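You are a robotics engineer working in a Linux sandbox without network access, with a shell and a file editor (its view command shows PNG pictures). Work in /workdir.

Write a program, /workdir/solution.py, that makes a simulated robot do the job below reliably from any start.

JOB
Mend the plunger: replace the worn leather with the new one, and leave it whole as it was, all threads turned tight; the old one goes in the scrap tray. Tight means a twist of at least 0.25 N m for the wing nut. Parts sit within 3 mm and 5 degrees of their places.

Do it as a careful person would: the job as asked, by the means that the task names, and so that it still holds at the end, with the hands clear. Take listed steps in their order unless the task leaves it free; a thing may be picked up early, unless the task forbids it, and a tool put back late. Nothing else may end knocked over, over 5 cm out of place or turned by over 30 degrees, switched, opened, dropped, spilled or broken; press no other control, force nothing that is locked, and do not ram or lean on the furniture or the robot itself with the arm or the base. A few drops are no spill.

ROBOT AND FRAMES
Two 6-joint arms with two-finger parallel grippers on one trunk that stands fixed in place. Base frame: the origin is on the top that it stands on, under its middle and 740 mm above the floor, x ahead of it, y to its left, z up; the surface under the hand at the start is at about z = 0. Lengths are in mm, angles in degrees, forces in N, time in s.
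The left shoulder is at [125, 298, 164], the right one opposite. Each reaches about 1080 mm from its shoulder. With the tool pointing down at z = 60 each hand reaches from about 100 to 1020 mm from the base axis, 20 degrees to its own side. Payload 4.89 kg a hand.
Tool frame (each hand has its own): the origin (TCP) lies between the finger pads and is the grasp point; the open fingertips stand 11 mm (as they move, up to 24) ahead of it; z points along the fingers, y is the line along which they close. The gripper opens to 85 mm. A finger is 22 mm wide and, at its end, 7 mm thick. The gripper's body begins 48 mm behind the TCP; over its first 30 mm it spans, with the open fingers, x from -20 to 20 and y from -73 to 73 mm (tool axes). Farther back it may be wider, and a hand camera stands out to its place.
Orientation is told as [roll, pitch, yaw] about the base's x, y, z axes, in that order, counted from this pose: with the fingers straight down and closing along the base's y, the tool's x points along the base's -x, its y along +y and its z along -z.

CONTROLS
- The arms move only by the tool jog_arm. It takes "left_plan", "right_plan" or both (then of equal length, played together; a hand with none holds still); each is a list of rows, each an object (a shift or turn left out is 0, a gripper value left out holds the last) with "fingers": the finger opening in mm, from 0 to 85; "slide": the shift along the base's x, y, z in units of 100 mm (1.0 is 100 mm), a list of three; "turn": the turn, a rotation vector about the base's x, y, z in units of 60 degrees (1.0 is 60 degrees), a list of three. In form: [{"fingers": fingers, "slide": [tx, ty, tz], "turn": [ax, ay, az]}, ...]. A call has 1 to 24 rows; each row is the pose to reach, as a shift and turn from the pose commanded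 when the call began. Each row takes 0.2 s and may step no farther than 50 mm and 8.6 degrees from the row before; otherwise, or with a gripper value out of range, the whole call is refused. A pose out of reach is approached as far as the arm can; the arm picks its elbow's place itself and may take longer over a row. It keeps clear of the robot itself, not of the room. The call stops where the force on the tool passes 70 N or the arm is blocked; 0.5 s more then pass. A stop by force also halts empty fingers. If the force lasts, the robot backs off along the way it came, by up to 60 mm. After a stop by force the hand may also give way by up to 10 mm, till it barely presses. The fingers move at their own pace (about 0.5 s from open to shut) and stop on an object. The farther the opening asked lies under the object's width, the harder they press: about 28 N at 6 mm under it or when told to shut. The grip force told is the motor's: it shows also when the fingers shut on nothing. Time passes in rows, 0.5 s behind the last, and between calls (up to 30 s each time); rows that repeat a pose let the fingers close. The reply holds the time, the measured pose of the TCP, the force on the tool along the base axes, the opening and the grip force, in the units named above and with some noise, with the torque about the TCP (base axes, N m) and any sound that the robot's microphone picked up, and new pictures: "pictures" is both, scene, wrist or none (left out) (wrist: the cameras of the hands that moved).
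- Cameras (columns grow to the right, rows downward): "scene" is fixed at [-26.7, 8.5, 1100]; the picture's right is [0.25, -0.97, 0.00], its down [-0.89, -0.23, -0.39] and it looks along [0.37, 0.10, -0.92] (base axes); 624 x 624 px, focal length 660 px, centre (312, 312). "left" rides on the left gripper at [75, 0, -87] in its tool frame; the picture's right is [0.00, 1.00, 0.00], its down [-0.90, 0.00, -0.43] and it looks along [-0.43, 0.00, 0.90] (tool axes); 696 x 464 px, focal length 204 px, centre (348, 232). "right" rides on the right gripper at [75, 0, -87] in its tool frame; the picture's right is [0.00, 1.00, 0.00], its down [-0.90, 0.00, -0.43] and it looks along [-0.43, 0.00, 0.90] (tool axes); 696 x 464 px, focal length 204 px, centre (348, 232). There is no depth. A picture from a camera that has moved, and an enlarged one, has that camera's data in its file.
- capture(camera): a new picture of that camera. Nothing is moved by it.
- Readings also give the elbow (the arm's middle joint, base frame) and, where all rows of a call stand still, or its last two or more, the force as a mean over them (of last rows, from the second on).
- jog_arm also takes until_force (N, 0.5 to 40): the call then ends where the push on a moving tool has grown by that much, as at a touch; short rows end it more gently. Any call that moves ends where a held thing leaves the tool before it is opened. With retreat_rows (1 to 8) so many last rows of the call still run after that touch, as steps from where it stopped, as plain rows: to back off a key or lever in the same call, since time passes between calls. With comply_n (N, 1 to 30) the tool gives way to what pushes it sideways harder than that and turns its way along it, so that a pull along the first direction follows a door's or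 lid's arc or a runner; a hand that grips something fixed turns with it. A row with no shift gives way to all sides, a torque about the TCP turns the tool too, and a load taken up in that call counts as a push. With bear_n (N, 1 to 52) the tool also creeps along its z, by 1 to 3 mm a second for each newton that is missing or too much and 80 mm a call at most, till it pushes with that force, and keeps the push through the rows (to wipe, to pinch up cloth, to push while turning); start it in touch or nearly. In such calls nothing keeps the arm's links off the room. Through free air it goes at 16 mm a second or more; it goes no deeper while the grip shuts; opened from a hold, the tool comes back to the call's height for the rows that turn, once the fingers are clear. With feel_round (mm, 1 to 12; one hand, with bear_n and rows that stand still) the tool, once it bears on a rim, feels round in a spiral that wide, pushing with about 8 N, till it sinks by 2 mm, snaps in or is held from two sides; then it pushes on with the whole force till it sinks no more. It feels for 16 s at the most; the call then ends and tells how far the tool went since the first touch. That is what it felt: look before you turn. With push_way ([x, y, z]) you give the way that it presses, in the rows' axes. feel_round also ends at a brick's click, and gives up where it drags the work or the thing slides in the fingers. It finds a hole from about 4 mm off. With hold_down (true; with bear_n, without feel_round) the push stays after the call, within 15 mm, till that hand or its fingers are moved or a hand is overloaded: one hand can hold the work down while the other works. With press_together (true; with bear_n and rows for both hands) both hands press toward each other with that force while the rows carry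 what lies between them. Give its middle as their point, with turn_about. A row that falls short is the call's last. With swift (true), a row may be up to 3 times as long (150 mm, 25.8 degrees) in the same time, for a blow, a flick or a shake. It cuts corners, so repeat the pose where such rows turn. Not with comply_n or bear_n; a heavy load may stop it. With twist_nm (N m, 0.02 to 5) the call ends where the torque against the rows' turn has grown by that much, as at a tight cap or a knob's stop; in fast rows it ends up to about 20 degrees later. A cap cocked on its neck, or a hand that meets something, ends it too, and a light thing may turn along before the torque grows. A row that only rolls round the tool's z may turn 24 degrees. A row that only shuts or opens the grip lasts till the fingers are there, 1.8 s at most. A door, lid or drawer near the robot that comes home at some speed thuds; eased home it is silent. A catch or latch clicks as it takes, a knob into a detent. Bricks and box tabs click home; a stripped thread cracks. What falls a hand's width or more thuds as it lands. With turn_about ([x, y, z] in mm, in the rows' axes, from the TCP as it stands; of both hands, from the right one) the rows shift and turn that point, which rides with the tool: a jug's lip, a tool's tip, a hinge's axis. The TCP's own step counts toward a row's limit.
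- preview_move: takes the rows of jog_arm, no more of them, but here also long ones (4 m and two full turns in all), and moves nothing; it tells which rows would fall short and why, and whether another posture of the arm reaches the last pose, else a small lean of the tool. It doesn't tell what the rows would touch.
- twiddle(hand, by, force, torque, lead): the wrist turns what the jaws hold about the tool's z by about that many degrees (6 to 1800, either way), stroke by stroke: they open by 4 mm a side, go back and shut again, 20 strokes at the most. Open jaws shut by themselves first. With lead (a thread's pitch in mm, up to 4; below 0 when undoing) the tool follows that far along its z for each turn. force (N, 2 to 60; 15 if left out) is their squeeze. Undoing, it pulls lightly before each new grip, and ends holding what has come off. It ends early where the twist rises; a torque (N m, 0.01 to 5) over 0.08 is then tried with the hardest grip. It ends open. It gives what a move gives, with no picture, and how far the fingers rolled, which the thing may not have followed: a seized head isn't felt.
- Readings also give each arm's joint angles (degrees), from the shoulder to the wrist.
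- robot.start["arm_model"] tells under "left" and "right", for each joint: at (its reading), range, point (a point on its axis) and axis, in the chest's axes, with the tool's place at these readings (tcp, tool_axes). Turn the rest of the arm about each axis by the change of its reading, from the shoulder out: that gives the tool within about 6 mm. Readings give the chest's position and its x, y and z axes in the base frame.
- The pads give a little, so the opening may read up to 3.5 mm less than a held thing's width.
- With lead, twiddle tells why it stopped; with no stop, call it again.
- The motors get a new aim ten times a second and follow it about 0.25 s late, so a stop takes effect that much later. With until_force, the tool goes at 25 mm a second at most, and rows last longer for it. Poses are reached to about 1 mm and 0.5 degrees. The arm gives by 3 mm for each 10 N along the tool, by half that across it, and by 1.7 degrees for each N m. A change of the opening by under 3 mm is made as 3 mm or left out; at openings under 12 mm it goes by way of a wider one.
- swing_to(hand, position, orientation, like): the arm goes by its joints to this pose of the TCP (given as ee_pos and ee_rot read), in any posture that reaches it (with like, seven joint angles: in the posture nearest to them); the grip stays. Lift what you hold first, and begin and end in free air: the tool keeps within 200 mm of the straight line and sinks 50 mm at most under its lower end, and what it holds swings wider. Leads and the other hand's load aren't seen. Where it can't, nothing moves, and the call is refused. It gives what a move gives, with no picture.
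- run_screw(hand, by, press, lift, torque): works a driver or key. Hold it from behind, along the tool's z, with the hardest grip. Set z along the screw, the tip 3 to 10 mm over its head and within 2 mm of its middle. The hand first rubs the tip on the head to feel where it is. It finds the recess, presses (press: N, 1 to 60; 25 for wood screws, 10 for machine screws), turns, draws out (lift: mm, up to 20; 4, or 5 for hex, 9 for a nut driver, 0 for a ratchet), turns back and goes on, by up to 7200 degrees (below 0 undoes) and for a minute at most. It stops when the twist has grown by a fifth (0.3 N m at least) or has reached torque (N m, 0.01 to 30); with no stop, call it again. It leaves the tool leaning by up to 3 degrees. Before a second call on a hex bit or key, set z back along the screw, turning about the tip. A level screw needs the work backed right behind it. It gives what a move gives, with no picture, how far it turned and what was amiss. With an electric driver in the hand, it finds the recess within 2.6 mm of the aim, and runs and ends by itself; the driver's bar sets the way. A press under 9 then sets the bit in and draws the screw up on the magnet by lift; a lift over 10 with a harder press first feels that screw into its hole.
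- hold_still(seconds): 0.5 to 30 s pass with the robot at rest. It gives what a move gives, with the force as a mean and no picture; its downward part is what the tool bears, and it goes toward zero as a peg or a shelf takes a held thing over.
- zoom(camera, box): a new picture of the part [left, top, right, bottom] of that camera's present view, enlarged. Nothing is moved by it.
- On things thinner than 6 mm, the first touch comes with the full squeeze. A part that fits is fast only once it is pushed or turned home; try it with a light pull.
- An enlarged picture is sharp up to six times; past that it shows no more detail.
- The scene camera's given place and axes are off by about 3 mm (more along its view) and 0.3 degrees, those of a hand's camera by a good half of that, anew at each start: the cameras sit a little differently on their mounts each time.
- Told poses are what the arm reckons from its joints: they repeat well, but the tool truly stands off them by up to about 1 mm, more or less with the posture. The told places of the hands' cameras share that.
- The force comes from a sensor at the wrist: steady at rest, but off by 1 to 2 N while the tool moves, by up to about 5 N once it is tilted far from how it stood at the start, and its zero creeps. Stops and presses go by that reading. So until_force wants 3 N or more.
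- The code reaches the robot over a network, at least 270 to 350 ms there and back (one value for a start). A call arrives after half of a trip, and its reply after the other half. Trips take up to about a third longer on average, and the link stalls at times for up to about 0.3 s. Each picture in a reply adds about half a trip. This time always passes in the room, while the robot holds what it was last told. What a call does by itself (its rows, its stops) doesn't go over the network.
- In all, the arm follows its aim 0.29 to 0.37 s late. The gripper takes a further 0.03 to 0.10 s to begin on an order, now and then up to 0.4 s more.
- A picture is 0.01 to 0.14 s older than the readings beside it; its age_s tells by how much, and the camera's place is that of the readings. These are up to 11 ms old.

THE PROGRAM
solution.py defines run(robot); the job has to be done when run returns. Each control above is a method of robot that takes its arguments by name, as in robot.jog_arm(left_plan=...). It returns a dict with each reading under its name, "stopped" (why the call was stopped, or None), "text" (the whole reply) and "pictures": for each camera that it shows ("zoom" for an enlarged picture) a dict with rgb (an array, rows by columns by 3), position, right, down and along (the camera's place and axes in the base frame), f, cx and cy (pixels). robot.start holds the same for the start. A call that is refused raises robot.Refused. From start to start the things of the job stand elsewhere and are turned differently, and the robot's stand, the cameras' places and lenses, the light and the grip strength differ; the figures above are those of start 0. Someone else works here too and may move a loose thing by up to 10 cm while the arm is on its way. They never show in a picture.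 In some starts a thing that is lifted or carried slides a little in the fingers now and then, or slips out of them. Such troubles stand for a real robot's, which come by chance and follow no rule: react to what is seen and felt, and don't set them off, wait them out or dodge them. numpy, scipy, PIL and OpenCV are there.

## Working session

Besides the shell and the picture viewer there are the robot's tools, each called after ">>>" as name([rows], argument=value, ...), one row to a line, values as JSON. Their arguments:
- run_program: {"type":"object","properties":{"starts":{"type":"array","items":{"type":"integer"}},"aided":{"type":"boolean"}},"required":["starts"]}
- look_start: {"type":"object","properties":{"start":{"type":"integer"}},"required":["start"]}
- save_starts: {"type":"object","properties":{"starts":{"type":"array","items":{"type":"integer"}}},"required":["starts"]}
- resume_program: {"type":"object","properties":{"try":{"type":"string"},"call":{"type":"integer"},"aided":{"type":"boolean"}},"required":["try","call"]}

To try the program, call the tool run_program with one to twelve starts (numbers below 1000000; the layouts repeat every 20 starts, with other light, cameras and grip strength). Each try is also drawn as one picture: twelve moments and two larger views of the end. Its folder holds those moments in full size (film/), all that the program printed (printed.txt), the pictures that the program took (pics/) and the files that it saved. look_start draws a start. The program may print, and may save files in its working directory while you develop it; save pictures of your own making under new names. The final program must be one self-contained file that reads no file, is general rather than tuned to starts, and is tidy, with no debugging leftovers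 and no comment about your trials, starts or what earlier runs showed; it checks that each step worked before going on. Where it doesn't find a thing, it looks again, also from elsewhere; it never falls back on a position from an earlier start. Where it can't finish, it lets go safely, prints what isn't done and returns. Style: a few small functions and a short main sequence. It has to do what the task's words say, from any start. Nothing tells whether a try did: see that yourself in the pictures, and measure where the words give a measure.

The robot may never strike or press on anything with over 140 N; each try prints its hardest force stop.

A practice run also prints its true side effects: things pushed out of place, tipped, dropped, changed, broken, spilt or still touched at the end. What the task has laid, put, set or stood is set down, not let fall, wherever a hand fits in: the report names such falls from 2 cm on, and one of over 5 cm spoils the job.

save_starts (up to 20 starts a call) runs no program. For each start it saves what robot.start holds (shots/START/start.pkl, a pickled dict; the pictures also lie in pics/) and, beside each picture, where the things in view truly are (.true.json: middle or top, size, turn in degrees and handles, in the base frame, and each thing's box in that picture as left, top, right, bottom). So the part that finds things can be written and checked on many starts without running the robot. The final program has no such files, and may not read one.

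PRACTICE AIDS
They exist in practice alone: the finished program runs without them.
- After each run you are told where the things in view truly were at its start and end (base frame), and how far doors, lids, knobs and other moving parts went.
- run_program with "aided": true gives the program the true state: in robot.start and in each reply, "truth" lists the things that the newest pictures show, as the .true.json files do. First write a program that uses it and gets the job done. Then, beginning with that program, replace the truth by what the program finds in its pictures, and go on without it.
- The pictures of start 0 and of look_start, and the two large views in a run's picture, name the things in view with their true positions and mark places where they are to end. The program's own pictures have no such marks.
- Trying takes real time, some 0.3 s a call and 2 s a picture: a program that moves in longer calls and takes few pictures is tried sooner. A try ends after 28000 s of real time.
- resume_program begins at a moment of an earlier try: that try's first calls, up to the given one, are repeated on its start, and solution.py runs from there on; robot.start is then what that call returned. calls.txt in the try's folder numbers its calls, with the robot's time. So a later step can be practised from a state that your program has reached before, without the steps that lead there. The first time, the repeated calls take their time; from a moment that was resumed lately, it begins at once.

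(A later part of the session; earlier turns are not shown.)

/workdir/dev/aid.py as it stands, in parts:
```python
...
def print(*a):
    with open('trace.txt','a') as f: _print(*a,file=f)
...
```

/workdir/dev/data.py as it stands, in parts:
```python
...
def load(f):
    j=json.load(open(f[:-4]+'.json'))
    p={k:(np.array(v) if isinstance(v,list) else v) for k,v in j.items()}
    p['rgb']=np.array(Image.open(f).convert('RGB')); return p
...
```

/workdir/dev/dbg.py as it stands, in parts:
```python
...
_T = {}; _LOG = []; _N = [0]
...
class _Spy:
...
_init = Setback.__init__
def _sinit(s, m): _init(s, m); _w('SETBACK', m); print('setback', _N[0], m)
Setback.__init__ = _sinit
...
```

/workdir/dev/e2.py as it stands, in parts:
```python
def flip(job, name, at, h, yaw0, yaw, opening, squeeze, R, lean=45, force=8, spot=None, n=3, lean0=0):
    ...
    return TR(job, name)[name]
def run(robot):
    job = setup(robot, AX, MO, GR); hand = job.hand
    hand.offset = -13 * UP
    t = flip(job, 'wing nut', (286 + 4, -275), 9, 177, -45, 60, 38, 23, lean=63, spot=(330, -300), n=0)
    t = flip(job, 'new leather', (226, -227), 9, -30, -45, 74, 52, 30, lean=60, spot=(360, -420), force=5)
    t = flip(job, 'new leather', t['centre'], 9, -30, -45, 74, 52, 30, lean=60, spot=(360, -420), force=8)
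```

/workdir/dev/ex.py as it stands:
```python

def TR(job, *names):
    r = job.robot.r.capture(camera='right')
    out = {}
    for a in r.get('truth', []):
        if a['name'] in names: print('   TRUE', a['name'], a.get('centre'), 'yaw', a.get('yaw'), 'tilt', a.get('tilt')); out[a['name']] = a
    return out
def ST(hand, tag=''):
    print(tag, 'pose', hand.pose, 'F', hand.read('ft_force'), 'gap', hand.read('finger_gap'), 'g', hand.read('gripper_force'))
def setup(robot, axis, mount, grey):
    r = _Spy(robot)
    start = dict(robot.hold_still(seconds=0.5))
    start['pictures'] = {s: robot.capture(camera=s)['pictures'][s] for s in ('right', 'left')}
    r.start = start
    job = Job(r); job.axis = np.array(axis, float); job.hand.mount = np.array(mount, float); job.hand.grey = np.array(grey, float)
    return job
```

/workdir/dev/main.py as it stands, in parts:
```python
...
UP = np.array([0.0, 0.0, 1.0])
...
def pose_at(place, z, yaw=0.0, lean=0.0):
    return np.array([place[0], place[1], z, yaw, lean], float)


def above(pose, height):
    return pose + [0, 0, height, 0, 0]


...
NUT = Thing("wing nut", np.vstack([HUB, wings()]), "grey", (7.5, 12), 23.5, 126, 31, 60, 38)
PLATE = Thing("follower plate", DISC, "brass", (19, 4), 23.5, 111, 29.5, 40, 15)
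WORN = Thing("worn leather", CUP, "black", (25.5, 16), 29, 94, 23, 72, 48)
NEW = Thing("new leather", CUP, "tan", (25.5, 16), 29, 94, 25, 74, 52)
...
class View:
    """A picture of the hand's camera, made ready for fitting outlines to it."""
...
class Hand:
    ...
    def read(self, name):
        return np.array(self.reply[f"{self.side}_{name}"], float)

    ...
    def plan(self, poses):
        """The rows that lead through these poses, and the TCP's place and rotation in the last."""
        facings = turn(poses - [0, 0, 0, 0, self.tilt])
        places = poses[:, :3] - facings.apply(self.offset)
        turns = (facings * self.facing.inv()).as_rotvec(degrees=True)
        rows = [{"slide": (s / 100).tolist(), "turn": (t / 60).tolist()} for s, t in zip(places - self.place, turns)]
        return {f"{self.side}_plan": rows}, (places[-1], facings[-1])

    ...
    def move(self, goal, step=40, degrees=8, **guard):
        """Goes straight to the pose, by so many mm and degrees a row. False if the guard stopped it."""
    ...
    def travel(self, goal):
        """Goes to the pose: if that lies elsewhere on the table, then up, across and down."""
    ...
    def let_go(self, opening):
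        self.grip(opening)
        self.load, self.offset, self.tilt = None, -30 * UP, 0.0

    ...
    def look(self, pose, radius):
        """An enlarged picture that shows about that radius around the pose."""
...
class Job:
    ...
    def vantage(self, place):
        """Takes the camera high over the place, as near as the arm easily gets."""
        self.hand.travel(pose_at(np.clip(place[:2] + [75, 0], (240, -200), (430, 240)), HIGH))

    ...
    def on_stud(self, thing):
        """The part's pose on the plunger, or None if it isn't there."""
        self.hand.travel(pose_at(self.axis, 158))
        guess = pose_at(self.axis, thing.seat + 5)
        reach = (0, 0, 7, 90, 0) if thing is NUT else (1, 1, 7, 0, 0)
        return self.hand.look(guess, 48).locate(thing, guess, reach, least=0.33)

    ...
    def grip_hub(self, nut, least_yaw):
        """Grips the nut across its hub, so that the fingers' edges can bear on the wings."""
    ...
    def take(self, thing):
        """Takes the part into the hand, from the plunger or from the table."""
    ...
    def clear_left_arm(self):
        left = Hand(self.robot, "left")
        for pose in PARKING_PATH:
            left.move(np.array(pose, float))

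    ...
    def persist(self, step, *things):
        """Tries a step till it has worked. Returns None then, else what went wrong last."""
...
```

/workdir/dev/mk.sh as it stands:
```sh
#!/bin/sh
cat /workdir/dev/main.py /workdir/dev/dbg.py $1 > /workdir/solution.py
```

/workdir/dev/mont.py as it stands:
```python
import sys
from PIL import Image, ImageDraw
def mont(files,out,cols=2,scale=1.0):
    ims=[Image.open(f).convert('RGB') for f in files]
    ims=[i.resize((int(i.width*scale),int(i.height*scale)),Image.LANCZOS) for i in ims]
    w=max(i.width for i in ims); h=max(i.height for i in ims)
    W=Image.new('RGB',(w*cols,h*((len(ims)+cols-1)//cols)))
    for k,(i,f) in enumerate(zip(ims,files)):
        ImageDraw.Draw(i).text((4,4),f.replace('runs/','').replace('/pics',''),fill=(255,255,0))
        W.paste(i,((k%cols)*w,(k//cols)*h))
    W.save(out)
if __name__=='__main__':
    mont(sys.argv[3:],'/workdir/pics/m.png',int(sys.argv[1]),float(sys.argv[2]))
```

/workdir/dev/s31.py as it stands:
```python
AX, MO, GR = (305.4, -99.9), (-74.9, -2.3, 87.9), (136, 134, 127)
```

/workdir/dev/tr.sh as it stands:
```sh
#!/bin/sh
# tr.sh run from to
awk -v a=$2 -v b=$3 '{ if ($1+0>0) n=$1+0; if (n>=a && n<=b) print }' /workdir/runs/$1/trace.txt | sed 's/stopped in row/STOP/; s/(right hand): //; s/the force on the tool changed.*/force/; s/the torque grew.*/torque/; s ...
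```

>>> resume_program(try="runs/023_start31", call=374, aided=true)

```text
start 31: the program ran to its end; ended at 517 s after 65 calls; force stops 0; side effects: none; picture: runs/026_start31/film.png
truly, at the start (base frame, mm): new leather middle [226.0, -227.0, 9.0], turned -35.0 degrees; follower plate middle [305.0, -100.0, 119.0], turned -90.0 degrees; wing nut middle [305.0, -100.0, 138.0], turned -90.0 degrees; worn leather middle [305.0, -100.0, 103.0], turned -90.0 degrees; scrap top [285.0, 140.0, 4.0], turned -90.0 degrees; leaflet middle [526.0, -76.0, 133.0], turned -87.0 degrees; grease tin middle [740.0, -580.0, 25.0], turned -90.0 degrees; scrap tray middle [285.0, 140.0, 14.0], turned -90.0 degrees
truly, at the end (base frame, mm): new leather middle [375.0, -435.0, 9.0], turned -73.0 degrees; follower plate middle [305.0, -100.0, 119.0], turned -90.0 degrees; wing nut middle [339.0, -306.0, 12.0], turned -147.0 degrees; worn leather middle [305.0, -100.0, 103.0], turned -90.0 degrees; scrap top [285.0, 140.0, 4.0], turned -90.0 degrees; leaflet middle [526.0, -76.0, 133.0], turned -87.0 degrees; grease tin middle [740.0, -580.0, 25.0], turned -90.0 degrees
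down True pose [ 290. -275.    9.  177.    0.] F [-0.4  0.1  1. ] gap 60.7 g 0.0
grip pose [ 290. -275.    9.  177.    0.] F [-0.3  0.   1. ] gap 46.5 g 34.3
   TRUE wing nut [332.0, -300.0, 40.0] yaw -145.0 tilt 35
touch pose [ 330.  -300.    19.6  -45.    63. ] F [-2.2 -1.5  0.2] gap 45.9 g 33.7
   TRUE wing nut [339.0, -306.0, 12.0] yaw -147.0 tilt 0
down True pose [ 226. -227.    9.  -30.    0.] F [-0.2 -0.2  1.5] gap 74.2 g 0.0
grip pose [ 226. -227.    9.  -30.    0.] F [ 0.1 -0.3  2.5] gap 54.8 g 11.5
   TRUE new leather [360.0, -421.0, 43.0] yaw -56.0 tilt 60
touch pose [ 360.  -420.    30.5  -45.    60. ] F [-1.9 -1.1  0.4] gap 54.8 g 11.3
roll pose [ 370.1 -430.    28.2  -45.3   60.2] F [-4.3  0.9  5.1] gap 54.5 g 10.0
   TRUE new leather [369.0, -429.0, 29.0] yaw -64.0 tilt 59
roll pose [ 380.2 -440.6   28.2  -45.4   60.1] F [-4.5  0.7  5.2] gap 54.5 g 9.6
   TRUE new leather [379.0, -440.0, 29.0] yaw -65.0 tilt 59
roll pose [ 391.2 -451.5   28.   -45.2   60. ] F [-3.3  1.7  5.4] gap 54.5 g 10.0
   TRUE new leather [390.0, -451.0, 29.0] yaw -65.0 tilt 59
   TRUE new leather [374.0, -435.0, 9.0] yaw -56.0 tilt 0
down True pose [ 374. -435.    9.  -30.    0.] F [ 0.1 -0.3  1.6] gap 73.9 g 0.0
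grip pose [ 374. -435.    9.  -30.    0.] F [ 0.5 -0.5  3.1] gap 54.8 g 11.0
setback 50 a part slipped out of the fingers
   TRUE new leather [375.0, -435.0, 9.0] yaw -73.0 tilt 0
```

```bash
cd /workdir; python3 - <<'E'
s=open('dev/e2.py').read()
s=s[:s.index('def run(robot)')]
s+='''def run(robot):
    job = setup(robot, AX, MO, GR); hand = job.hand
    hand.offset = -13 * UP
    t = TR(job, 'new leather')['new leather']
    t = flip(job, 'new leather', t['centre'], 11, 135, -45, 74, 52, 24, lean=70, spot=(360, -420), force=8, lean0=-35, n=2)
    t = flip(job, 'new leather', t['centre'], 11, 135, -45, 74, 52, 24, lean=65, spot=(360, -420), force=8, lean0=-30, n=2)
    t = flip(job, 'new leather', t['centre'], 11, 135, -45, 74, 52, 24, lean=65, spot=(360, -420), force=12, lean0=-25, n=2)
'''
s=s.replace("135, -45","-45, -45")
open('dev/e2.py','w').write(s)
E
dev/mk.sh "dev/ex.py dev/s31.py dev/e2.py"; tail -1 runs/026_start31/calls.txt
```

```text
439 516.8 s capture
```

>>> resume_program(try="runs/026_start31", call=439, aided=true)

```text
start 31: the program crashed; ended at 525 s after 6 calls; force stops 0; side effects: none; picture: runs/027_start31/film.png
truly, at the start (base frame, mm): new leather middle [226.0, -227.0, 9.0], turned -35.0 degrees; follower plate middle [305.0, -100.0, 119.0], turned -90.0 degrees; wing nut middle [305.0, -100.0, 138.0], turned -90.0 degrees; worn leather middle [305.0, -100.0, 103.0], turned -90.0 degrees; scrap top [285.0, 140.0, 4.0], turned -90.0 degrees; leaflet middle [526.0, -76.0, 133.0], turned -87.0 degrees; grease tin middle [740.0, -580.0, 25.0], turned -90.0 degrees; scrap tray middle [285.0, 140.0, 14.0], turned -90.0 degrees
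truly, at the end (base frame, mm): new leather middle [374.0, -435.0, 9.0], turned -59.0 degrees; follower plate middle [305.0, -100.0, 119.0], turned -90.0 degrees; wing nut middle [354.0, -308.0, 12.0], turned 127.0 degrees; worn leather middle [305.0, -100.0, 103.0], turned -90.0 degrees; scrap top [285.0, 140.0, 4.0], turned -90.0 degrees; leaflet middle [526.0, -76.0, 133.0], turned -87.0 degrees; grease tin middle [740.0, -580.0, 25.0], turned -90.0 degrees
   TRUE new leather [374.0, -435.0, 9.0] yaw -59.0 tilt 0
setback 2 the right arm did not get where it was sent
Traceback (most recent call last):
  File "solution.py", line 744, in run
    t = flip(job, 'new leather', t['centre'], 11, -45, -45, 74, 52, 24, lean=70, spot=(360, -420), force=8, lean0=-35, n=2)
  File "solution.py", line 723, in flip
    hand.travel(above(p, 40))
    ~~~~~~~~~~~^^^^^^^^^^^^^^
  File "solution.py", line 284, in travel
    self.move(goal, 20)
    ~~~~~~~~~^^^^^^^^^^
  File "solution.py", line 267, in move
    if not all(self.jog(poses, **guard) for poses in np.array_split(path, (len(path) + 23) // 24)):
           ~~~^^^^^^^^^^^^^^^^^^^^^^^^^^^^^^^^^^^^^^^^^^^^^^^^^^^^^^^^^^^^^^^^^^^^^^^^^^^^^^^^^^^^
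  File "solution.py", line 267, in <genexpr>
    if not all(self.jog(poses, **guard) for poses in np.array_split(path, (len(path) + 23) // 24)):
               ~~~~~~~~^^^^^^^^^^^^^^^^
  File "solution.py", line 259, in jog
    raise Setback(f"the {self.side} arm did not get where it was sent")
<run_path>.Setback: the right arm did not get where it was sent
```

```bash
cd /workdir; cut -c1-420 runs/027_start31/trace.txt
```

```text
1 t=521.8 n=2 {'f': 74.0} p=[373.6,-435.2,231.6] r=[-0.1,0.4,-29.9] F=[-0.1,-0.1,0.3] Tz=-0.03 gap=74.2 g=0.0
2 t=524.4 n=10  p=[369.4,-431.0,102.5] r=[0.0,-26.9,-41.4] F=[-0.3,-1.1,0.9] Tz=0.08 gap=74.2 g=0.1 right hand out of reach, approached as far as the arm can: row 8 (row 8: the arm would mee
SETBACK the right arm did not get where it was sent
```

```bash
cd /workdir; python3 - <<'E'
s=open('dev/e2.py').read()
s=s[:s.index('def run(robot)')]
s+='''def run(robot):
    job = setup(robot, AX, MO, GR); hand = job.hand
    hand.offset = -13 * UP
    for lean in (-35, 70):
      print('lean', lean)
      for x in (200, 300, 400, 500):
        line = []
        for y in (-500, -400, -300, -200, 0, 150, 300):
            ok = ''
            for yaw, c in ((-90, 'R'), (-45, 'r'), (0, 'F'), (45, 'l'), (90, 'L'), (135, 'b')):
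                p = pose_at((x, y), 16, yaw, lean)
                rows, _ = hand.plan(np.array([pose_at((400, y), 200, yaw / 2, 0), pose_at((x, y), 170, yaw, 0), pose_at((x, y), 40, yaw, 0), pose_at((x, y), 40, yaw, lean / 2), p]))
                ok += c if 'every row is in reach' in robot.preview_move(**rows)['text'] else '.'
            line.append(ok)
        print(x, *line)
    t = TR(job, 'new leather')['new leather']
    t = flip(job, 'new leather', t['centre'], 11, 90, -45, 74, 52, 24, lean=70, spot=(400, -420), force=8, lean0=-35, n=2)
    t = flip(job, 'new leather', t['centre'], 11, 90, -45, 74, 52, 24, lean=65, spot=(400, -420), force=8, lean0=-30, n=2)
    t = flip(job, 'new leather', t['centre'], 11, 90, -45, 74, 52, 24, lean=65, spot=(400, -420), force=12, lean0=-25, n=2)
'''
open('dev/e2.py','w').write(s)
E
dev/mk.sh "dev/ex.py dev/s31.py dev/e2.py"
```

```text
(no output)
```

>>> resume_program(try="runs/026_start31", call=439, aided=true)

```text
start 31: the program crashed; ended at 681 s after 363 calls; force stops 0; side effects: none; picture: runs/028_start31/film.png
truly, at the start (base frame, mm): new leather middle [226.0, -227.0, 9.0], turned -35.0 degrees; follower plate middle [305.0, -100.0, 119.0], turned -90.0 degrees; wing nut middle [305.0, -100.0, 138.0], turned -90.0 degrees; worn leather middle [305.0, -100.0, 103.0], turned -90.0 degrees; scrap top [285.0, 140.0, 4.0], turned -90.0 degrees; leaflet middle [526.0, -76.0, 133.0], turned -87.0 degrees; grease tin middle [740.0, -580.0, 25.0], turned -90.0 degrees; scrap tray middle [285.0, 140.0, 14.0], turned -90.0 degrees
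truly, at the end (base frame, mm): 
lean -35
200 ...... ...... ...... Rr...b RrFlLb RrFlLb ..FlLb
300 ....L. R...Lb R....b Rr...b RrFlLb RrFlLb R.FlLb
400 R..lLb R...Lb Rr..Lb RrF.Lb RrFlLb RrFlLb .rFlLb
500 RrFlLb RrFlLb RrFlLb RrFlLb RrFlLb RrFlLb .rFlLb
lean 70
200 ...... ...... ...... .rFlL. .rFlLb RrFl.. RrF...
300 RrFl.. RrFlL. RrFlL. .rFlLb RrFlLb RrFlL. RrF...
400 RrFl.. RrFlL. RrFlL. RrFlL. RrFlLb RrF..b Rr....
500 RrFl.b RrFlLb RrFlLb RrFlL. RrFlLb Rr...b Rr....
   TRUE new leather [374.0, -435.0, 9.0] yaw -59.0 tilt 0
down True pose [ 374. -435.   11.   90.  -35.] F [-0.9 -1.7  1.1] gap 74.2 g 0.0
grip pose [ 374. -435.   11.   90.  -35.] F [-1.9 -3.6  7.3] gap 54.8 g 9.1
   TRUE new leather [396.0, -415.0, 44.0] yaw -115.0 tilt 104
touch pose [ 400.  -420.    29.3  -45.    70. ] F [-2.  -1.6  1. ] gap 54.5 g 8.2
roll pose [ 408.9 -428.8   26.1  -45.7   70.3] F [-2.3 -1.8  5. ] gap 54.8 g 8.4
   TRUE new leather [403.0, -423.0, 27.0] yaw -97.0 tilt 122
roll pose [ 417.6 -437.3   20.5  -45.4   70.2] F [-2.3 -0.7  2.2] gap 54.8 g 7.6
   TRUE new leather [410.0, -430.0, 22.0] yaw -85.0 tilt 144
Traceback (most recent call last):
  File "solution.py", line 756, in run
    t = flip(job, 'new leather', t['centre'], 11, 90, -45, 74, 52, 24, lean=70, spot=(400, -420), force=8, lean0=-35, n=2)
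  File "solution.py", line 739, in flip
    return TR(job, name)[name]
           ~~~~~~~~~~~~~^^^^^^
KeyError: 'new leather'
```

```bash
cd /workdir; tail -6 runs/028_start31/trace.txt | cut -c1-220; ls runs/028_start31/pics/*.png | tail -4 > /tmp/l; python3 dev/mont.py 3 0.7 $(cat /tmp/l) $(ls runs/028_start31/film/*.png | tail -2)
```

```text
13 t=665.2 n=19 {'until_force': 3} p=[409.3,-428.9,33.7] r=[-0.8,70.1,-45.7] F=[-2.0,-1.6,1.0] Tz=-0.44 gap=54.5 g=8.2 stopped in row 10 (right hand): the force on the tool changed by as much as was asked; the
14 t=668.7 n=12 {'bear_n': 8,'push_way': [0,0,-1]} p=[417.6,-437.4,30.5] r=[-0.7,70.3,-45.7] F=[-2.3,-1.8,5.0] Tz=-0.47 gap=54.8 g=8.4
15 t=672.5 n=12 {'bear_n': 8,'push_way': [0,0,-1]} p=[426.2,-446.0,24.9] r=[0.1,70.2,-45.4] F=[-2.3,-0.7,2.2] Tz=-0.45 gap=54.8 g=7.6
16 t=674.5 n=2 {'f': 74.0} p=[426.2,-446.1,24.9] r=[0.1,70.2,-45.4] F=[-2.2,-1.4,0.8] Tz=-0.42 gap=74.2 g=0.1
17 t=676.7 n=6  p=[426.0,-445.7,74.2] r=[0.1,70.2,-45.4] F=[-2.4,-1.3,0.0] Tz=-0.45 gap=74.2 g=0.0
18 t=679.7 n=10  p=[417.0,-437.1,82.9] r=[0.0,0.0,-45.5] F=[0.1,-0.3,0.3] Tz=-0.04 gap=74.2 g=0.1
```

View /workdir/pics/m.png

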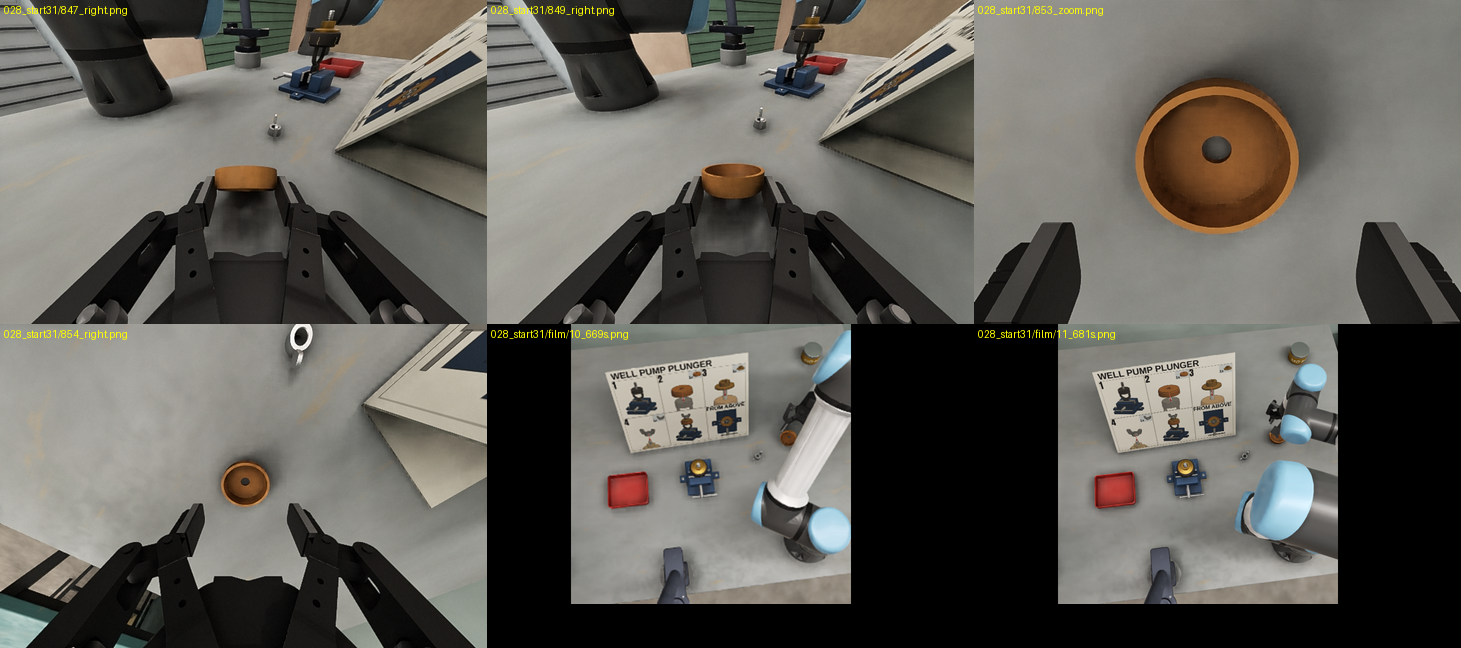

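```bash
cd /workdir; cat > dev/e3.py <<'E'

import pickle as _pk
_SH = []
def snap(job, name, target, radius, tag):
    """zoomed picture with truth, kept for offline tests"""
    hand = job.hand; keep = {}
    oi = View.__init__
    def ni(s, picture, eye, grey): keep.update(picture={k: picture[k] for k in ('rgb', 'right', 'down', 'along', 'f', 'cx', 'cy')}, eye=eye, grey=grey); oi(s, picture, eye, grey)
    View.__init__ = ni
    hand.look(target, radius); View.__init__ = oi
    keep.update(name=name, tag=tag, truth=dict(_T), axis=job.axis, target=target)
    _SH.append(keep); _pk.dump(_SH, open('shots.pkl', 'wb'))
    return _T.get(name)
def run(robot):
    job = Job(_Spy(robot)); hand = job.hand
    rng = np.random.default_rng(int(abs(robot.start['right_ee_pos'][1]) * 10))
    job.clear_left_arm(); job.persist(job.survey)
    for thing in (NUT, PLATE, WORN, NEW):
        try:
            job.take(thing)
            d = rng.choice([0, 3, 15, 35, 60, 120]); a = np.radians(rng.uniform(-150, 120) if thing is NEW else 80)
            hand.travel(pose_at(job.axis + d * np.array([np.cos(a), np.sin(a)]), 158, rng.uniform(0, 150) if thing is NUT else 0))
        except Setback: d = -1
        hand.let_go(thing.opening); hand.move(above(hand.pose, 20))
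        c = pose_at(job.axis + (0, 40), 0)
        job.vantage(c[:2] + (0, -50)); t = snap(job, thing.name, c, 190, 'wide')
        if t is None: t = snap(job, thing.name, c, 400, 'wider')
        if t is None:
            job.vantage(c[:2] + (60, 120)); t = snap(job, thing.name, c, 400, 'wider')
        if t is None: print(thing.name, d, 'unseen'); continue
        p = pose_at(t['centre'], max(t['centre'][2] - 10, 0))
        snap(job, thing.name, p, 55, 'far')
        job.vantage(p); snap(job, thing.name, p, 55, 'above')
        print(thing.name[:5], d, np.array(t['centre']) - [*job.axis.round(), 0], 'tilt', t.get('tilt'))
E
dev/mk.sh dev/e3.py; sed -i "s/_w('SETBACK', m); print('setback', _N\[0\], m)/_w('SETBACK', m); print('setback', _N[0], m[:60])/" dev/dbg.py
```

```text
(no output)
```

>>> run_program(starts=[40,41,42,43,44,45,46,47,48,49,50,51], aided=true)

```text
start 40: the program crashed; ended at 163 s after 75 calls; force stops 0; side effects: none; picture: runs/029_start40/film.png
truly, at the start (base frame, mm): new leather middle [378.0, -57.0, 9.0], turned -79.0 degrees; follower plate middle [255.0, 50.0, 119.0], turned -90.0 degrees; wing nut middle [255.0, 50.0, 138.0], turned -90.0 degrees; worn leather middle [255.0, 50.0, 103.0], turned -90.0 degrees; scrap top [235.0, 290.0, 4.0], turned -90.0 degrees; leaflet middle [591.0, -67.0, 133.0], turned -85.0 degrees; scrap tray middle [235.0, 290.0, 14.0], turned -90.0 degrees
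truly, at the end (base frame, mm): new leather middle [378.0, -57.0, 9.0], turned -79.0 degrees; follower plate middle [255.0, 50.0, 119.0], turned -90.0 degrees; wing nut middle [255.0, 50.0, 138.0], turned -90.0 degrees; worn leather middle [255.0, 50.0, 103.0], turned -90.0 degrees; scrap top [235.0, 290.0, 4.0], turned -90.0 degrees; scrap tray middle [235.0, 290.0, 14.0], turned -90.0 degrees; leaflet middle [591.0, -67.0, 133.0], turned -85.0 degrees
setback 13 the plunger is not where it should be
setback 25 the plunger is not where it should be
setback 37 the plunger is not where it should be
setback 49 the plunger is not where it should be
setback 61 the plunger is not where it should be
setback 73 the plunger is not where it should be
Traceback (most recent call last):
  File "solution.py", line 720, in run
    job.take(thing)
    ~~~~~~~~^^^^^^^
  File "solution.py", line 498, in take
    pose = self.on_stud(thing)
  File "solution.py", line 367, in on_stud
    self.hand.travel(pose_at(self.axis, 158))
                     ~~~~~~~^^^^^^^^^^^^^^^^
  File "solution.py", line 41, in pose_at
    return np.array([place[0], place[1], z, yaw, lean], float)
                     ~~~~~^^^
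TypeError: 'NoneType' object is not subscriptable

start 41: the program ran to its end; ended at 393 s after 192 calls; force stops 0; side effects: wp cup old was dropped, not set down; picture: runs/029_start41/film.png
truly, at the start (base frame, mm): new leather middle [165.0, -63.0, 9.0], turned 172.0 degrees; follower plate middle [305.0, -50.0, 119.0], turned -90.0 degrees; wing nut middle [305.0, -50.0, 138.0], turned -90.0 degrees; worn leather middle [305.0, -50.0, 103.0], turned -90.0 degrees; scrap top [285.0, 190.0, 4.0], turned -90.0 degrees; leaflet middle [545.0, -35.0, 133.0], turned -102.0 degrees; grease tin middle [740.0, -530.0, 25.0], turned -90.0 degrees
truly, at the end (base frame, mm): new leather middle [305.0, -50.0, 103.0], turned 170.0 degrees; follower plate middle [448.0, 73.0, 14.0], turned 73.0 degrees; wing nut middle [397.0, 96.0, 9.0], turned 58.0 degrees; worn leather middle [337.0, 80.0, 9.0], turned 65.0 degrees; scrap top [285.0, 190.0, 4.0], turned -90.0 degrees; leaflet middle [545.0, -35.0, 133.0], turned -102.0 degrees; scrap tray middle [285.0, 190.0, 14.0], turned -90.0 degrees
wing  35 [ 92. 146.   9.] tilt 97
follo 35 [143. 123.  14.] tilt 139
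worn  60 [ 32. 130.   9.] tilt 180
new l 3 [  0.   0. 103.] tilt 0

start 42: the program crashed; ended at 157 s after 77 calls; force stops 0; side effects: none; picture: runs/029_start42/film.png
truly, at the start (base frame, mm): new leather middle [321.0, -55.0, 9.0], turned 50.0 degrees; follower plate middle [205.0, 0.0, 119.0], turned -90.0 degrees; wing nut middle [205.0, 0.0, 138.0], turned -90.0 degrees; worn leather middle [205.0, 0.0, 103.0], turned -90.0 degrees; scrap top [185.0, 240.0, 4.0], turned -90.0 degrees; leaflet middle [540.0, -28.0, 133.0], turned -77.0 degrees
truly, at the end (base frame, mm): new leather middle [321.0, -55.0, 9.0], turned 50.0 degrees; follower plate middle [205.0, 0.0, 119.0], turned -90.0 degrees; wing nut middle [205.0, 0.0, 138.0], turned -90.0 degrees; worn leather middle [205.0, 0.0, 103.0], turned -90.0 degrees; scrap top [185.0, 240.0, 4.0], turned -90.0 degrees; scrap tray middle [185.0, 240.0, 14.0], turned -90.0 degrees; leaflet middle [540.0, -28.0, 133.0], turned -77.0 degrees
setback 15 the plunger is not where it should be
setback 27 the plunger is not where it should be
setback 39 the plunger is not where it should be
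setback 51 the plunger is not where it should be
setback 63 the plunger is not where it should be
setback 75 the plunger is not where it should be
Traceback (most recent call last):
  File "solution.py", line 720, in run
    job.take(thing)
    ~~~~~~~~^^^^^^^
  File "solution.py", line 498, in take
    pose = self.on_stud(thing)
  File "solution.py", line 367, in on_stud
    self.hand.travel(pose_at(self.axis, 158))
                     ~~~~~~~^^^^^^^^^^^^^^^^
  File "solution.py", line 41, in pose_at
    return np.array([place[0], place[1], z, yaw, lean], float)
                     ~~~~~^^^
TypeError: 'NoneType' object is not subscriptable

start 43: the program ran to its end; ended at 376 s after 179 calls; force stops 1, the hardest at 175 N; side effects: none; picture: runs/029_start43/film.png
truly, at the start (base frame, mm): new leather middle [193.0, -94.0, 9.0], turned 21.0 degrees; follower plate middle [305.0, -100.0, 119.0], turned -90.0 degrees; wing nut middle [305.0, -100.0, 138.0], turned -90.0 degrees; worn leather middle [305.0, -100.0, 103.0], turned -90.0 degrees; scrap top [285.0, 140.0, 4.0], turned -90.0 degrees; leaflet middle [620.0, -103.0, 133.0], turned -107.0 degrees; scrap tray middle [285.0, 140.0, 14.0], turned -90.0 degrees
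truly, at the end (base frame, mm): new leather middle [193.0, -94.0, 9.0], turned 21.0 degrees; follower plate middle [305.0, -100.0, 119.0], turned -94.0 degrees; wing nut middle [305.0, -100.0, 147.0], turned 23.0 degrees; worn leather middle [305.0, -100.0, 103.0], turned -95.0 degrees; scrap top [285.0, 140.0, 4.0], turned -90.0 degrees; scrap tray middle [285.0, 140.0, 14.0], turned -90.0 degrees; leaflet middle [620.0, -103.0, 133.0], turned -107.0 degrees
wing  0 [  0.   0. 147.] tilt 0
setback 126 a part slipped out of the fingers
follo -1 [  0.   0. 119.] tilt 0
setback 143 the right arm did not get where it was sent
worn  -1 [  0.   0. 103.] tilt 0
setback 169 something is in the way of the fingers at the new leather
new l -1 [-112.    6.    9.] tilt 0

start 44: the program ran to its end; ended at 396 s after 195 calls; force stops 0; side effects: wp cup old was dropped, not set down; picture: runs/029_start44/film.png
truly, at the start (base frame, mm): new leather middle [154.0, -163.0, 9.0], turned 83.0 degrees; follower plate middle [305.0, -150.0, 119.0], turned -90.0 degrees; wing nut middle [305.0, -150.0, 138.0], turned -90.0 degrees; worn leather middle [305.0, -150.0, 103.0], turned -90.0 degrees; scrap top [285.0, 90.0, 4.0], turned -90.0 degrees; leaflet middle [557.0, -146.0, 133.0], turned -107.0 degrees; grease tin middle [740.0, -630.0, 25.0], turned -90.0 degrees; scrap tray middle [285.0, 90.0, 14.0], turned -90.0 degrees
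truly, at the end (base frame, mm): 
wing  60 [116.  98.   8.] tilt 120
follower plate 35 unseen
worn leather 60 unseen
new leather 60 unseen

start 45: the program ran to its end; ended at 445 s after 226 calls; force stops 0; side effects: wp cup old was dropped, not set down; picture: runs/029_start45/film.png
truly, at the start (base frame, mm): new leather middle [135.0, -258.0, 9.0], turned -35.0 degrees; follower plate middle [205.0, -100.0, 119.0], turned -90.0 degrees; wing nut middle [205.0, -100.0, 138.0], turned -90.0 degrees; worn leather middle [205.0, -100.0, 103.0], turned -90.0 degrees; scrap top [185.0, 140.0, 4.0], turned -90.0 degrees; grease tin middle [640.0, -580.0, 25.0], turned -90.0 degrees; leaflet middle [504.0, -230.0, 133.0], turned -100.0 degrees; scrap tray middle [185.0, 140.0, 14.0], turned -90.0 degrees
truly, at the end (base frame, mm): new leather middle [206.0, -100.0, 103.0], turned -100.0 degrees; follower plate middle [314.0, -69.0, 8.0], turned -40.0 degrees; wing nut middle [279.0, -103.0, 10.0], turned -168.0 degrees; worn leather middle [226.0, 19.0, 9.0], turned -92.0 degrees; scrap top [185.0, 140.0, 4.0], turned -90.0 degrees; leaflet middle [504.0, -230.0, 133.0], turned -100.0 degrees; scrap tray middle [185.0, 140.0, 14.0], turned -90.0 degrees
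wing  3 [74. -3. 10.] tilt 93
follo 35 [109.  31.   8.] tilt 180
worn  120 [ 21. 119.   9.] tilt 0
new l 0 [  1.   0. 103.] tilt 0

start 46: the program ran to its end; ended at 406 s after 205 calls; force stops 0; side effects: none; picture: runs/029_start46/film.png
truly, at the start (base frame, mm): new leather middle [97.0, -191.0, 9.0], turned -126.0 degrees; follower plate middle [205.0, -100.0, 119.0], turned -90.0 degrees; wing nut middle [205.0, -100.0, 138.0], turned -90.0 degrees; worn leather middle [205.0, -100.0, 103.0], turned -90.0 degrees; scrap top [185.0, 140.0, 4.0], turned -90.0 degrees; leaflet middle [447.0, 11.0, 133.0], turned -98.0 degrees; grease tin middle [640.0, -580.0, 25.0], turned -90.0 degrees
truly, at the end (base frame, mm): new leather middle [282.0, -192.0, 9.0], turned -120.0 degrees; follower plate middle [229.0, -14.0, 12.0], turned -34.0 degrees; wing nut middle [318.0, -15.0, 9.0], turned 75.0 degrees; worn leather middle [207.0, -87.0, 121.0], turned -83.0 degrees; scrap top [185.0, 140.0, 4.0], turned -90.0 degrees; leaflet middle [447.0, 11.0, 133.0], turned -98.0 degrees
wing  0 [  0.   1. 147.] tilt 0
follo 15 [24. 87. 12.] tilt 10
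worn  15 [  2.  14. 121.] tilt 50
new l 120 [ 77. -91.   9.] tilt 0

start 47: the program ran to its end; ended at 425 s after 214 calls; force stops 0; side effects: none; picture: runs/029_start47/film.png
truly, at the start (base frame, mm): new leather middle [63.0, -152.0, 9.0], turned -51.0 degrees; follower plate middle [305.0, -100.0, 119.0], turned -90.0 degrees; wing nut middle [305.0, -100.0, 138.0], turned -90.0 degrees; worn leather middle [305.0, -100.0, 103.0], turned -90.0 degrees; scrap top [285.0, 140.0, 4.0], turned -90.0 degrees; leaflet middle [595.0, -107.0, 133.0], turned -74.0 degrees; grease tin middle [740.0, -580.0, 25.0], turned -90.0 degrees; scrap tray middle [285.0, 140.0, 14.0], turned -90.0 degrees
truly, at the end (base frame, mm): new leather middle [304.0, -100.0, 121.0], turned -56.0 degrees; follower plate middle [305.0, -101.0, 119.0], turned -87.0 degrees; wing nut middle [374.0, -58.0, 9.0], turned 117.0 degrees; worn leather middle [305.0, -100.0, 103.0], turned -95.0 degrees; scrap top [285.0, 140.0, 4.0], turned -90.0 degrees; leaflet middle [595.0, -107.0, 133.0], turned -74.0 degrees; scrap tray middle [285.0, 140.0, 14.0], turned -90.0 degrees
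wing  120 [69. 42.  9.] tilt 97
setback 140 the worn leather clings to the follower plate
follo -1 [ -1.   0. 119.] tilt 0
worn  3 [  0.   0. 103.] tilt 0
new l 3 [ -1.   0. 121.] tilt 0

start 48: the program ran to its end; ended at 384 s after 187 calls; force stops 0; side effects: none; picture: runs/029_start48/film.png
truly, at the start (base frame, mm): new leather middle [160.0, -139.0, 9.0], turned 8.0 degrees; follower plate middle [255.0, 50.0, 119.0], turned -90.0 degrees; wing nut middle [255.0, 50.0, 138.0], turned -90.0 degrees; worn leather middle [255.0, 50.0, 103.0], turned -90.0 degrees; scrap top [235.0, 290.0, 4.0], turned -90.0 degrees; leaflet middle [529.0, 56.0, 133.0], turned -102.0 degrees
truly, at the end (base frame, mm): new leather middle [255.0, 51.0, 120.0], turned 11.0 degrees; follower plate middle [271.0, 120.0, 14.0], turned -61.0 degrees; wing nut middle [301.0, 109.0, 12.0], turned 36.0 degrees; worn leather middle [255.0, 50.0, 103.0], turned -90.0 degrees; scrap top [235.0, 290.0, 4.0], turned -90.0 degrees; leaflet middle [529.0, 56.0, 133.0], turned -102.0 degrees; scrap tray middle [235.0, 290.0, 14.0], turned -90.0 degrees
wing  15 [45. 59. 14.] tilt 14
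follo 15 [16. 70. 14.] tilt 17
worn  0 [  0.   0. 103.] tilt 0
new l 0 [  0.   1. 120.] tilt 0

start 49: the program ran to its end; ended at 395 s after 185 calls; force stops 0; side effects: none; picture: runs/029_start49/film.png
truly, at the start (base frame, mm): new leather middle [291.0, -221.0, 9.0], turned -139.0 degrees; follower plate middle [255.0, -100.0, 119.0], turned -90.0 degrees; wing nut middle [255.0, -100.0, 138.0], turned -90.0 degrees; worn leather middle [255.0, -100.0, 103.0], turned -90.0 degrees; scrap top [235.0, 140.0, 4.0], turned -90.0 degrees; leaflet middle [587.0, -57.0, 133.0], turned -81.0 degrees; grease tin middle [690.0, -580.0, 25.0], turned -90.0 degrees
truly, at the end (base frame, mm): 
wing  15 [ 35. 173.   9.] tilt 97
follo 60 [ 61. 327.   8.] tilt 180
worn  15 [  2.  13. 121.] tilt 49
new leather 35 unseen

start 50: the program ran to its end; ended at 364 s after 187 calls; force stops 0; side effects: none; picture: runs/029_start50/film.png
truly, at the start (base frame, mm): new leather middle [179.0, -77.0, 9.0], turned 18.0 degrees; follower plate middle [255.0, 50.0, 119.0], turned -90.0 degrees; wing nut middle [255.0, 50.0, 138.0], turned -90.0 degrees; worn leather middle [255.0, 50.0, 103.0], turned -90.0 degrees; scrap top [235.0, 290.0, 4.0], turned -90.0 degrees; leaflet middle [541.0, 52.0, 133.0], turned -99.0 degrees; scrap tray middle [235.0, 290.0, 14.0], turned -90.0 degrees
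truly, at the end (base frame, mm): new leather middle [255.0, 49.0, 120.0], turned 16.0 degrees; follower plate middle [125.0, 80.0, 8.0], turned -118.0 degrees; wing nut middle [128.0, 20.0, 9.0], turned 0.0 degrees; worn leather middle [255.0, 50.0, 103.0], turned -90.0 degrees; scrap top [235.0, 290.0, 4.0], turned -90.0 degrees; leaflet middle [541.0, 52.0, 133.0], turned -99.0 degrees; scrap tray middle [235.0, 290.0, 14.0], turned -90.0 degrees
wing  0 [  0.   0. 147.] tilt 0
follo 0 [-130.   30.    8.] tilt 180
worn  0 [  0.   0. 103.] tilt 0
new l 0 [  0.  -1. 120.] tilt 0

start 51: the program ran to its end; ended at 401 s after 193 calls; force stops 0; side effects: none; picture: runs/029_start51/film.png
truly, at the start (base frame, mm): new leather middle [226.0, -227.0, 9.0], turned -35.0 degrees; follower plate middle [305.0, -100.0, 119.0], turned -90.0 degrees; wing nut middle [305.0, -100.0, 138.0], turned -90.0 degrees; worn leather middle [305.0, -100.0, 103.0], turned -90.0 degrees; scrap top [285.0, 140.0, 4.0], turned -90.0 degrees; leaflet middle [526.0, -76.0, 133.0], turned -87.0 degrees
truly, at the end (base frame, mm): new leather middle [396.0, -124.0, 9.0], turned -37.0 degrees; follower plate middle [362.0, 8.0, 8.0], turned -118.0 degrees; wing nut middle [385.0, -38.0, 12.0], turned 23.0 degrees; worn leather middle [305.0, -100.0, 103.0], turned -93.0 degrees; scrap top [285.0, 140.0, 4.0], turned -90.0 degrees; leaflet middle [526.0, -76.0, 133.0], turned -87.0 degrees; scrap tray middle [285.0, 140.0, 14.0], turned -90.0 degrees
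wing  60 [57. 63. 12.] tilt 0
follo 35 [ 57. 108.   8.] tilt 0
worn  3 [  0.   0. 103.] tilt 0
new l 120 [ 91. -24.   9.] tilt 0
```

```bash
cd /workdir; grep SEE runs/029_start40/trace.txt | head -4; grep SEE runs/029_start42/trace.txt | head -4; dev/tr.sh 029_start43 138 144 200; python3 dev/mont.py 3 0.7 $(ls runs/029_start40/pics/*zoom.png | sed -n 2,4p) $(ls runs/029_start42/pics/*zoom.png | sed -n 2,4p)
```

```text
8 pic2 SEE plunger [258.1  55.4 111.    0.    0. ] s=0.91 c=0.92 true [255.0, 50.0, 119.0] -90.0 tilt 0
10 pic3 SEE plunger [258.1  55.  111.    0.    0. ] s=0.81 c=0.83 true [255.0, 50.0, 119.0] -90.0 tilt 0
13 pic4 SEE plunger [251.3  49.  111.5   0.    0. ] s=0.20 c=0.58 true [255.0, 50.0, 119.0] -90.0 tilt 0
20 pic6 SEE plunger [258.2  55.  111.    0.    0. ] s=0.81 c=0.83 true [255.0, 50.0, 119.0] -90.0 tilt 0
10 pic2 SEE plunger [203.7  -4.4 111.    0.    0. ] s=0.76 c=1.00 true [205.0, 0.0, 119.0] -90.0 tilt 0
12 pic3 SEE plunger [203.9  -4.6 111.    0.    0. ] s=0.77 c=0.83 true [205.0, 0.0, 119.0] -90.0 tilt 0
15 pic4 SEE plunger [207.3   1.9 116.2   0.    0. ] s=0.23 c=0.58 true [205.0, 0.0, 119.0] -90.0 tilt 0
22 pic6 SEE plunger [203.9  -3.8 111.    0.    0. ] s=0.77 c=0.83 true [205.0, 0.0, 119.0] -90.0 tilt 0
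138 t=311.8 n=2 {'f': 72.0} p=[305.1,-99.7,188.3] r=[-0.1,0.1,0.1] F=[0.6,-0.1,0.6] Tz=-0.01 gap=72.5 g=0.0
139 t=313.4 n=3  p=[305.1,-99.7,148.9] r=[-0.1,0.1,0.1] F=[0.2,-0.1,0.6] Tz=0.0 gap=72.5 g=0.1
140 t=316.2 n=9 {'until_force': 10} p=[305.3,-99.8,117.2] r=[-0.1,0.1,0.1] F=[0.2,-0.2,0.7] Tz=0.01 gap=72.5 g=0.0
141 t=317.8 n=2 {'f': 48.0} p=[305.3,-99.8,117.5] r=[-0.1,0.1,0.1] F=[-0.3,-0.3,1.0] Tz=0.01 gap=58.1 g=33.3
142 t=320.5 n=8  p=[303.7,-99.8,133.3] r=[-0.3,0.4,0.1] F=[5.6,7.9,-41.6] Tz=-0.03 gap=58.1 g=31.3
143 t=321.8 n=4  p=[305.2,-99.0,161.4] r=[-0.1,-0.2,0.1] F=[1.8,0.9,4.3] Tz=-0.02 gap=48.5 g=0.0 stops so far: 1, the hardest at 175 N STOP 3 the force on the tool passed its limit at 175 N (the readi
SETBACK the right arm did not get where it was sent
144 t=323.5 n=2 {'f': 72.0} p=[303.6,-100.0,134.6] r=[-0.4,0.6,0.1] F=[0.5,0.0,0.6] Tz=0.02 gap=72.5 g=0.0 stops so far: 1, the hardest at 175 N
```

View /workdir/pics/m.png

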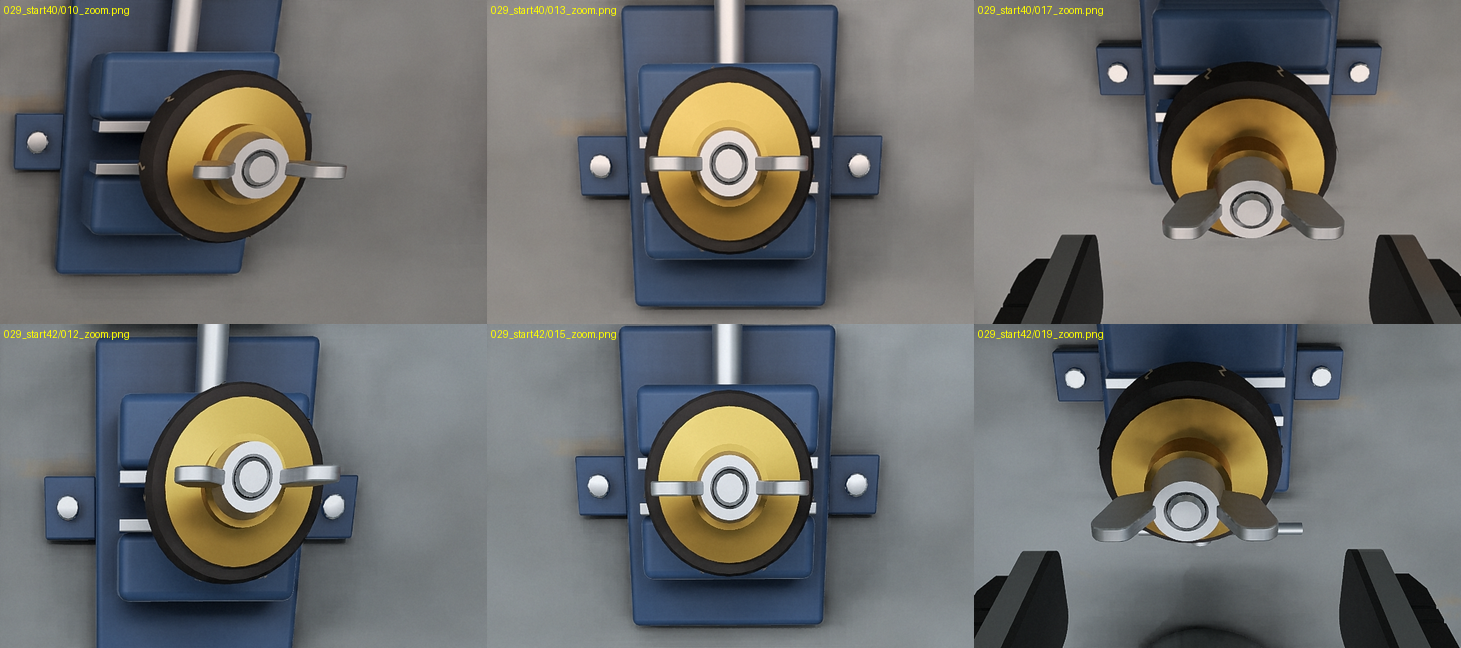

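```bash
cd /workdir; python3 - <<'E'
import re,glob
for f in sorted(glob.glob('runs/022_start2*/trace.txt')):
    L=open(f).read().split('STEP tighten')[1].split('STEP check')[0].split('\n')
    out=[]
    for l in L:
        m=re.search(r'r=\[[^,]*,[^,]*,([^\]]*)\] F=\[[^,]*,[^,]*,([^\]]*)\] Tz=(\S+) gap=(\S+)',l)
        if 'SEE' in l: out.append('['+re.search(r'SEE wing nut \[(.*?)\]',l).group(1).split()[3]+']')
        if m and float(m.group(4))<30: out.append(f"{float(m.group(1)):.0f}:{m.group(3)[1:] if m.group(3)[0]=='0' else m.group(3)}")
        if 'SETBACK' in l: out.append('SB')
    e=[l for l in open(f) if 'SEE wing nut' in l][-1]
    print(f[10:17],' '.join(out),'END',re.search(r'SEE wing nut \[(.*?)\]',e).group(1).split()[2:4])
import json
L=json.load(open('runs/022_start25/log.json'))
print([l['truth']['leaflet'] for l in L if 'leaflet' in l['truth']][0])
E
```

```text
tart20/ [-11.6] 79:-0.02 42:-0.06 41:.26 40:.29 39:.3 38:.37 37:.32 37:.29 36:.32 35:.31 34:.33 33:.32 32:.33 32:.34 31:.36 30:.4 29:.39 28:.46 30:.03 END ['125.7', '-29.9']
tart21/ [10.6] 101:.01 64:.07 49:.03 47:.29 46:.25 45:.26 44:.28 43:.34 43:.4 42:.4 41:.23 39:.25 38:.34 38:.43 36:.34 36:.46 37:.06 END ['126.6', '-22.2']
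tart22/ [6.1] 97:.02 59:.16 42:.03 40:.3 40:.4 39:.53 40:.06 END ['126.', '-17.6']
tart23/ [5.] 95:.03 58:-0.04 47:-0.09 46:.23 45:.27 44:.32 42:.32 42:.31 41:.24 40:.25 39:.24 37:.29 36:.34 36:.4 35:.24 34:.34 33:.39 32:.42 31:.34 30:.43 30:.39 29:.49 30:.04 END ['125.9', '-28.6']
tart24/ [10.6] 101:.0 96:-0.24 95:.21 93:.18 92:.18 91:.15 89:.11 87:.03 84:.03 82:.04 80:.02 79:-0.01 77:.04 75:.03 73:.01 71:-0.03 69:.1 67:.11 65:.09 63:.05 61:-0.03 58:-0.02 57:-0.02 54:-0.07 53:.06 51:.13 49:.21 47:.24 SB [-18.5] 71:.0 47:-0.18 46:.28 45:.31 44:.32 43:.37 42:.39 42:.38 41:.39 40:.38 39:.23 38:.4 37:.38 36:.35 36:.32 35:.49 36:-0.03 END ['125.7', '-23.9']
tart25/ [6.4] 97:.04 94:-0.24 93:.21 92:.19 90:.17 88:.14 86:.04 85:.12 82:.03 80:.03 78:-0.01 76:.08 74:.1 72:.1 70:.08 68:.08 66:.04 64:.01 62:-0.05 60:.02 60:-0.03 59:.05 57:.05 55:.01 53:.04 51:.1 49:.12 47:.01 45:.05 SB [-22.6] 67:-0.04 41:-0.05 40:.45 40:.51 40:.02 END ['125.9', '-22.9']
tart26/ [-78.2] -168:.07 154:.04 144:-0.06 143:.31 142:.34 141:.37 140:.37 140:.35 139:.34 138:.36 137:.4 136:.38 135:.36 135:.34 134:.42 133:.42 132:.32 132:.41 131:.48 132:.07 END ['126.1', '72.7']
tart27/ [-0.4] 89:-0.02 53:-0.04 52:.25 51:.26 50:.31 48:.27 47:.26 46:.3 45:.33 45:.3 44:.36 43:.19 42:.4 41:.41 40:.45 41:.06 END ['126.3', '-18.2']
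tart28/ [-1.3] 88:.02 51:.05 38:-0.01 37:.27 35:.22 34:.25 33:.29 32:.33 31:.38 31:.41 30:.56 31:.07 END ['126.6', '-27.2']
tart29/ [2.4] 92:.04 55:.24 44:.09 43:.54 42:.54 43:.08 END ['126.1', '-14.9']
{'name': 'leaflet', 'centre': [504.0, -230.0, 133.0], 'size': [420.0, 193.0, 265.0], 'yaw': -100.0, 'tilt': 0, 'foot_top_z': [0.0, 265.0]}
```

```bash
cd /workdir; grep -m1 "STEP lay_aside" runs/022_start29/trace.txt; grep -n "STEP check_tray" -B2 runs/022_start29/trace.txt | cut -c1-60; cat > dev/e4.py <<'E'
AX, MO, GR = (255.3, -99.9), (-75.2, 0, 85.1), (143, 154, 160)
def sweep(job, sign, n, limit, step=1.5):
    hand = job.hand
    nut = job.on_stud(NUT); print('nut', nut)
    job.grip_hub(nut, 15)
    hand.move(hand.pose + [0, 0, 0, sign * 24, 0])
    out = []
    for k in range(n):
        hand.move(hand.pose + [0, 0, 0, sign * step, 0])
        t = hand.read('torque')[2]; out.append(f"{hand.read('ee_rot')[2]:.0f}:{t:.2f}".replace('0.', '.'))
        if abs(t) > limit: break
    print(*out)
    hand.move(hand.pose - [0, 0, 0, sign * 3, 0]); hand.let_go(60); hand.move(above(hand.pose, 34))
def run(robot):
    job = setup(robot, AX, MO, GR); hand = job.hand
    sweep(job, 1, 26, 0.9)
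    sweep(job, -1, 50, 0.75)
    sweep(job, 1, 30, 0.9)
    print(job.on_stud(NUT))
E
dev/mk.sh "dev/ex.py dev/e4.py"
```

```text
STEP lay_aside wing nut axis [255.3 -99.9] mount [-75.2  -0.   85.1] grey [143. 154. 160.]
420-418 pic78 SEE follower plate [255.  -99.5 111.2   0.    
421-419 pic79 SEE wing nut [255.3 -99.9 126.1 -14.9   0. ] s
422:STEP check_tray axis [255.3 -99.9] mount [-75.2  -0.   8
```

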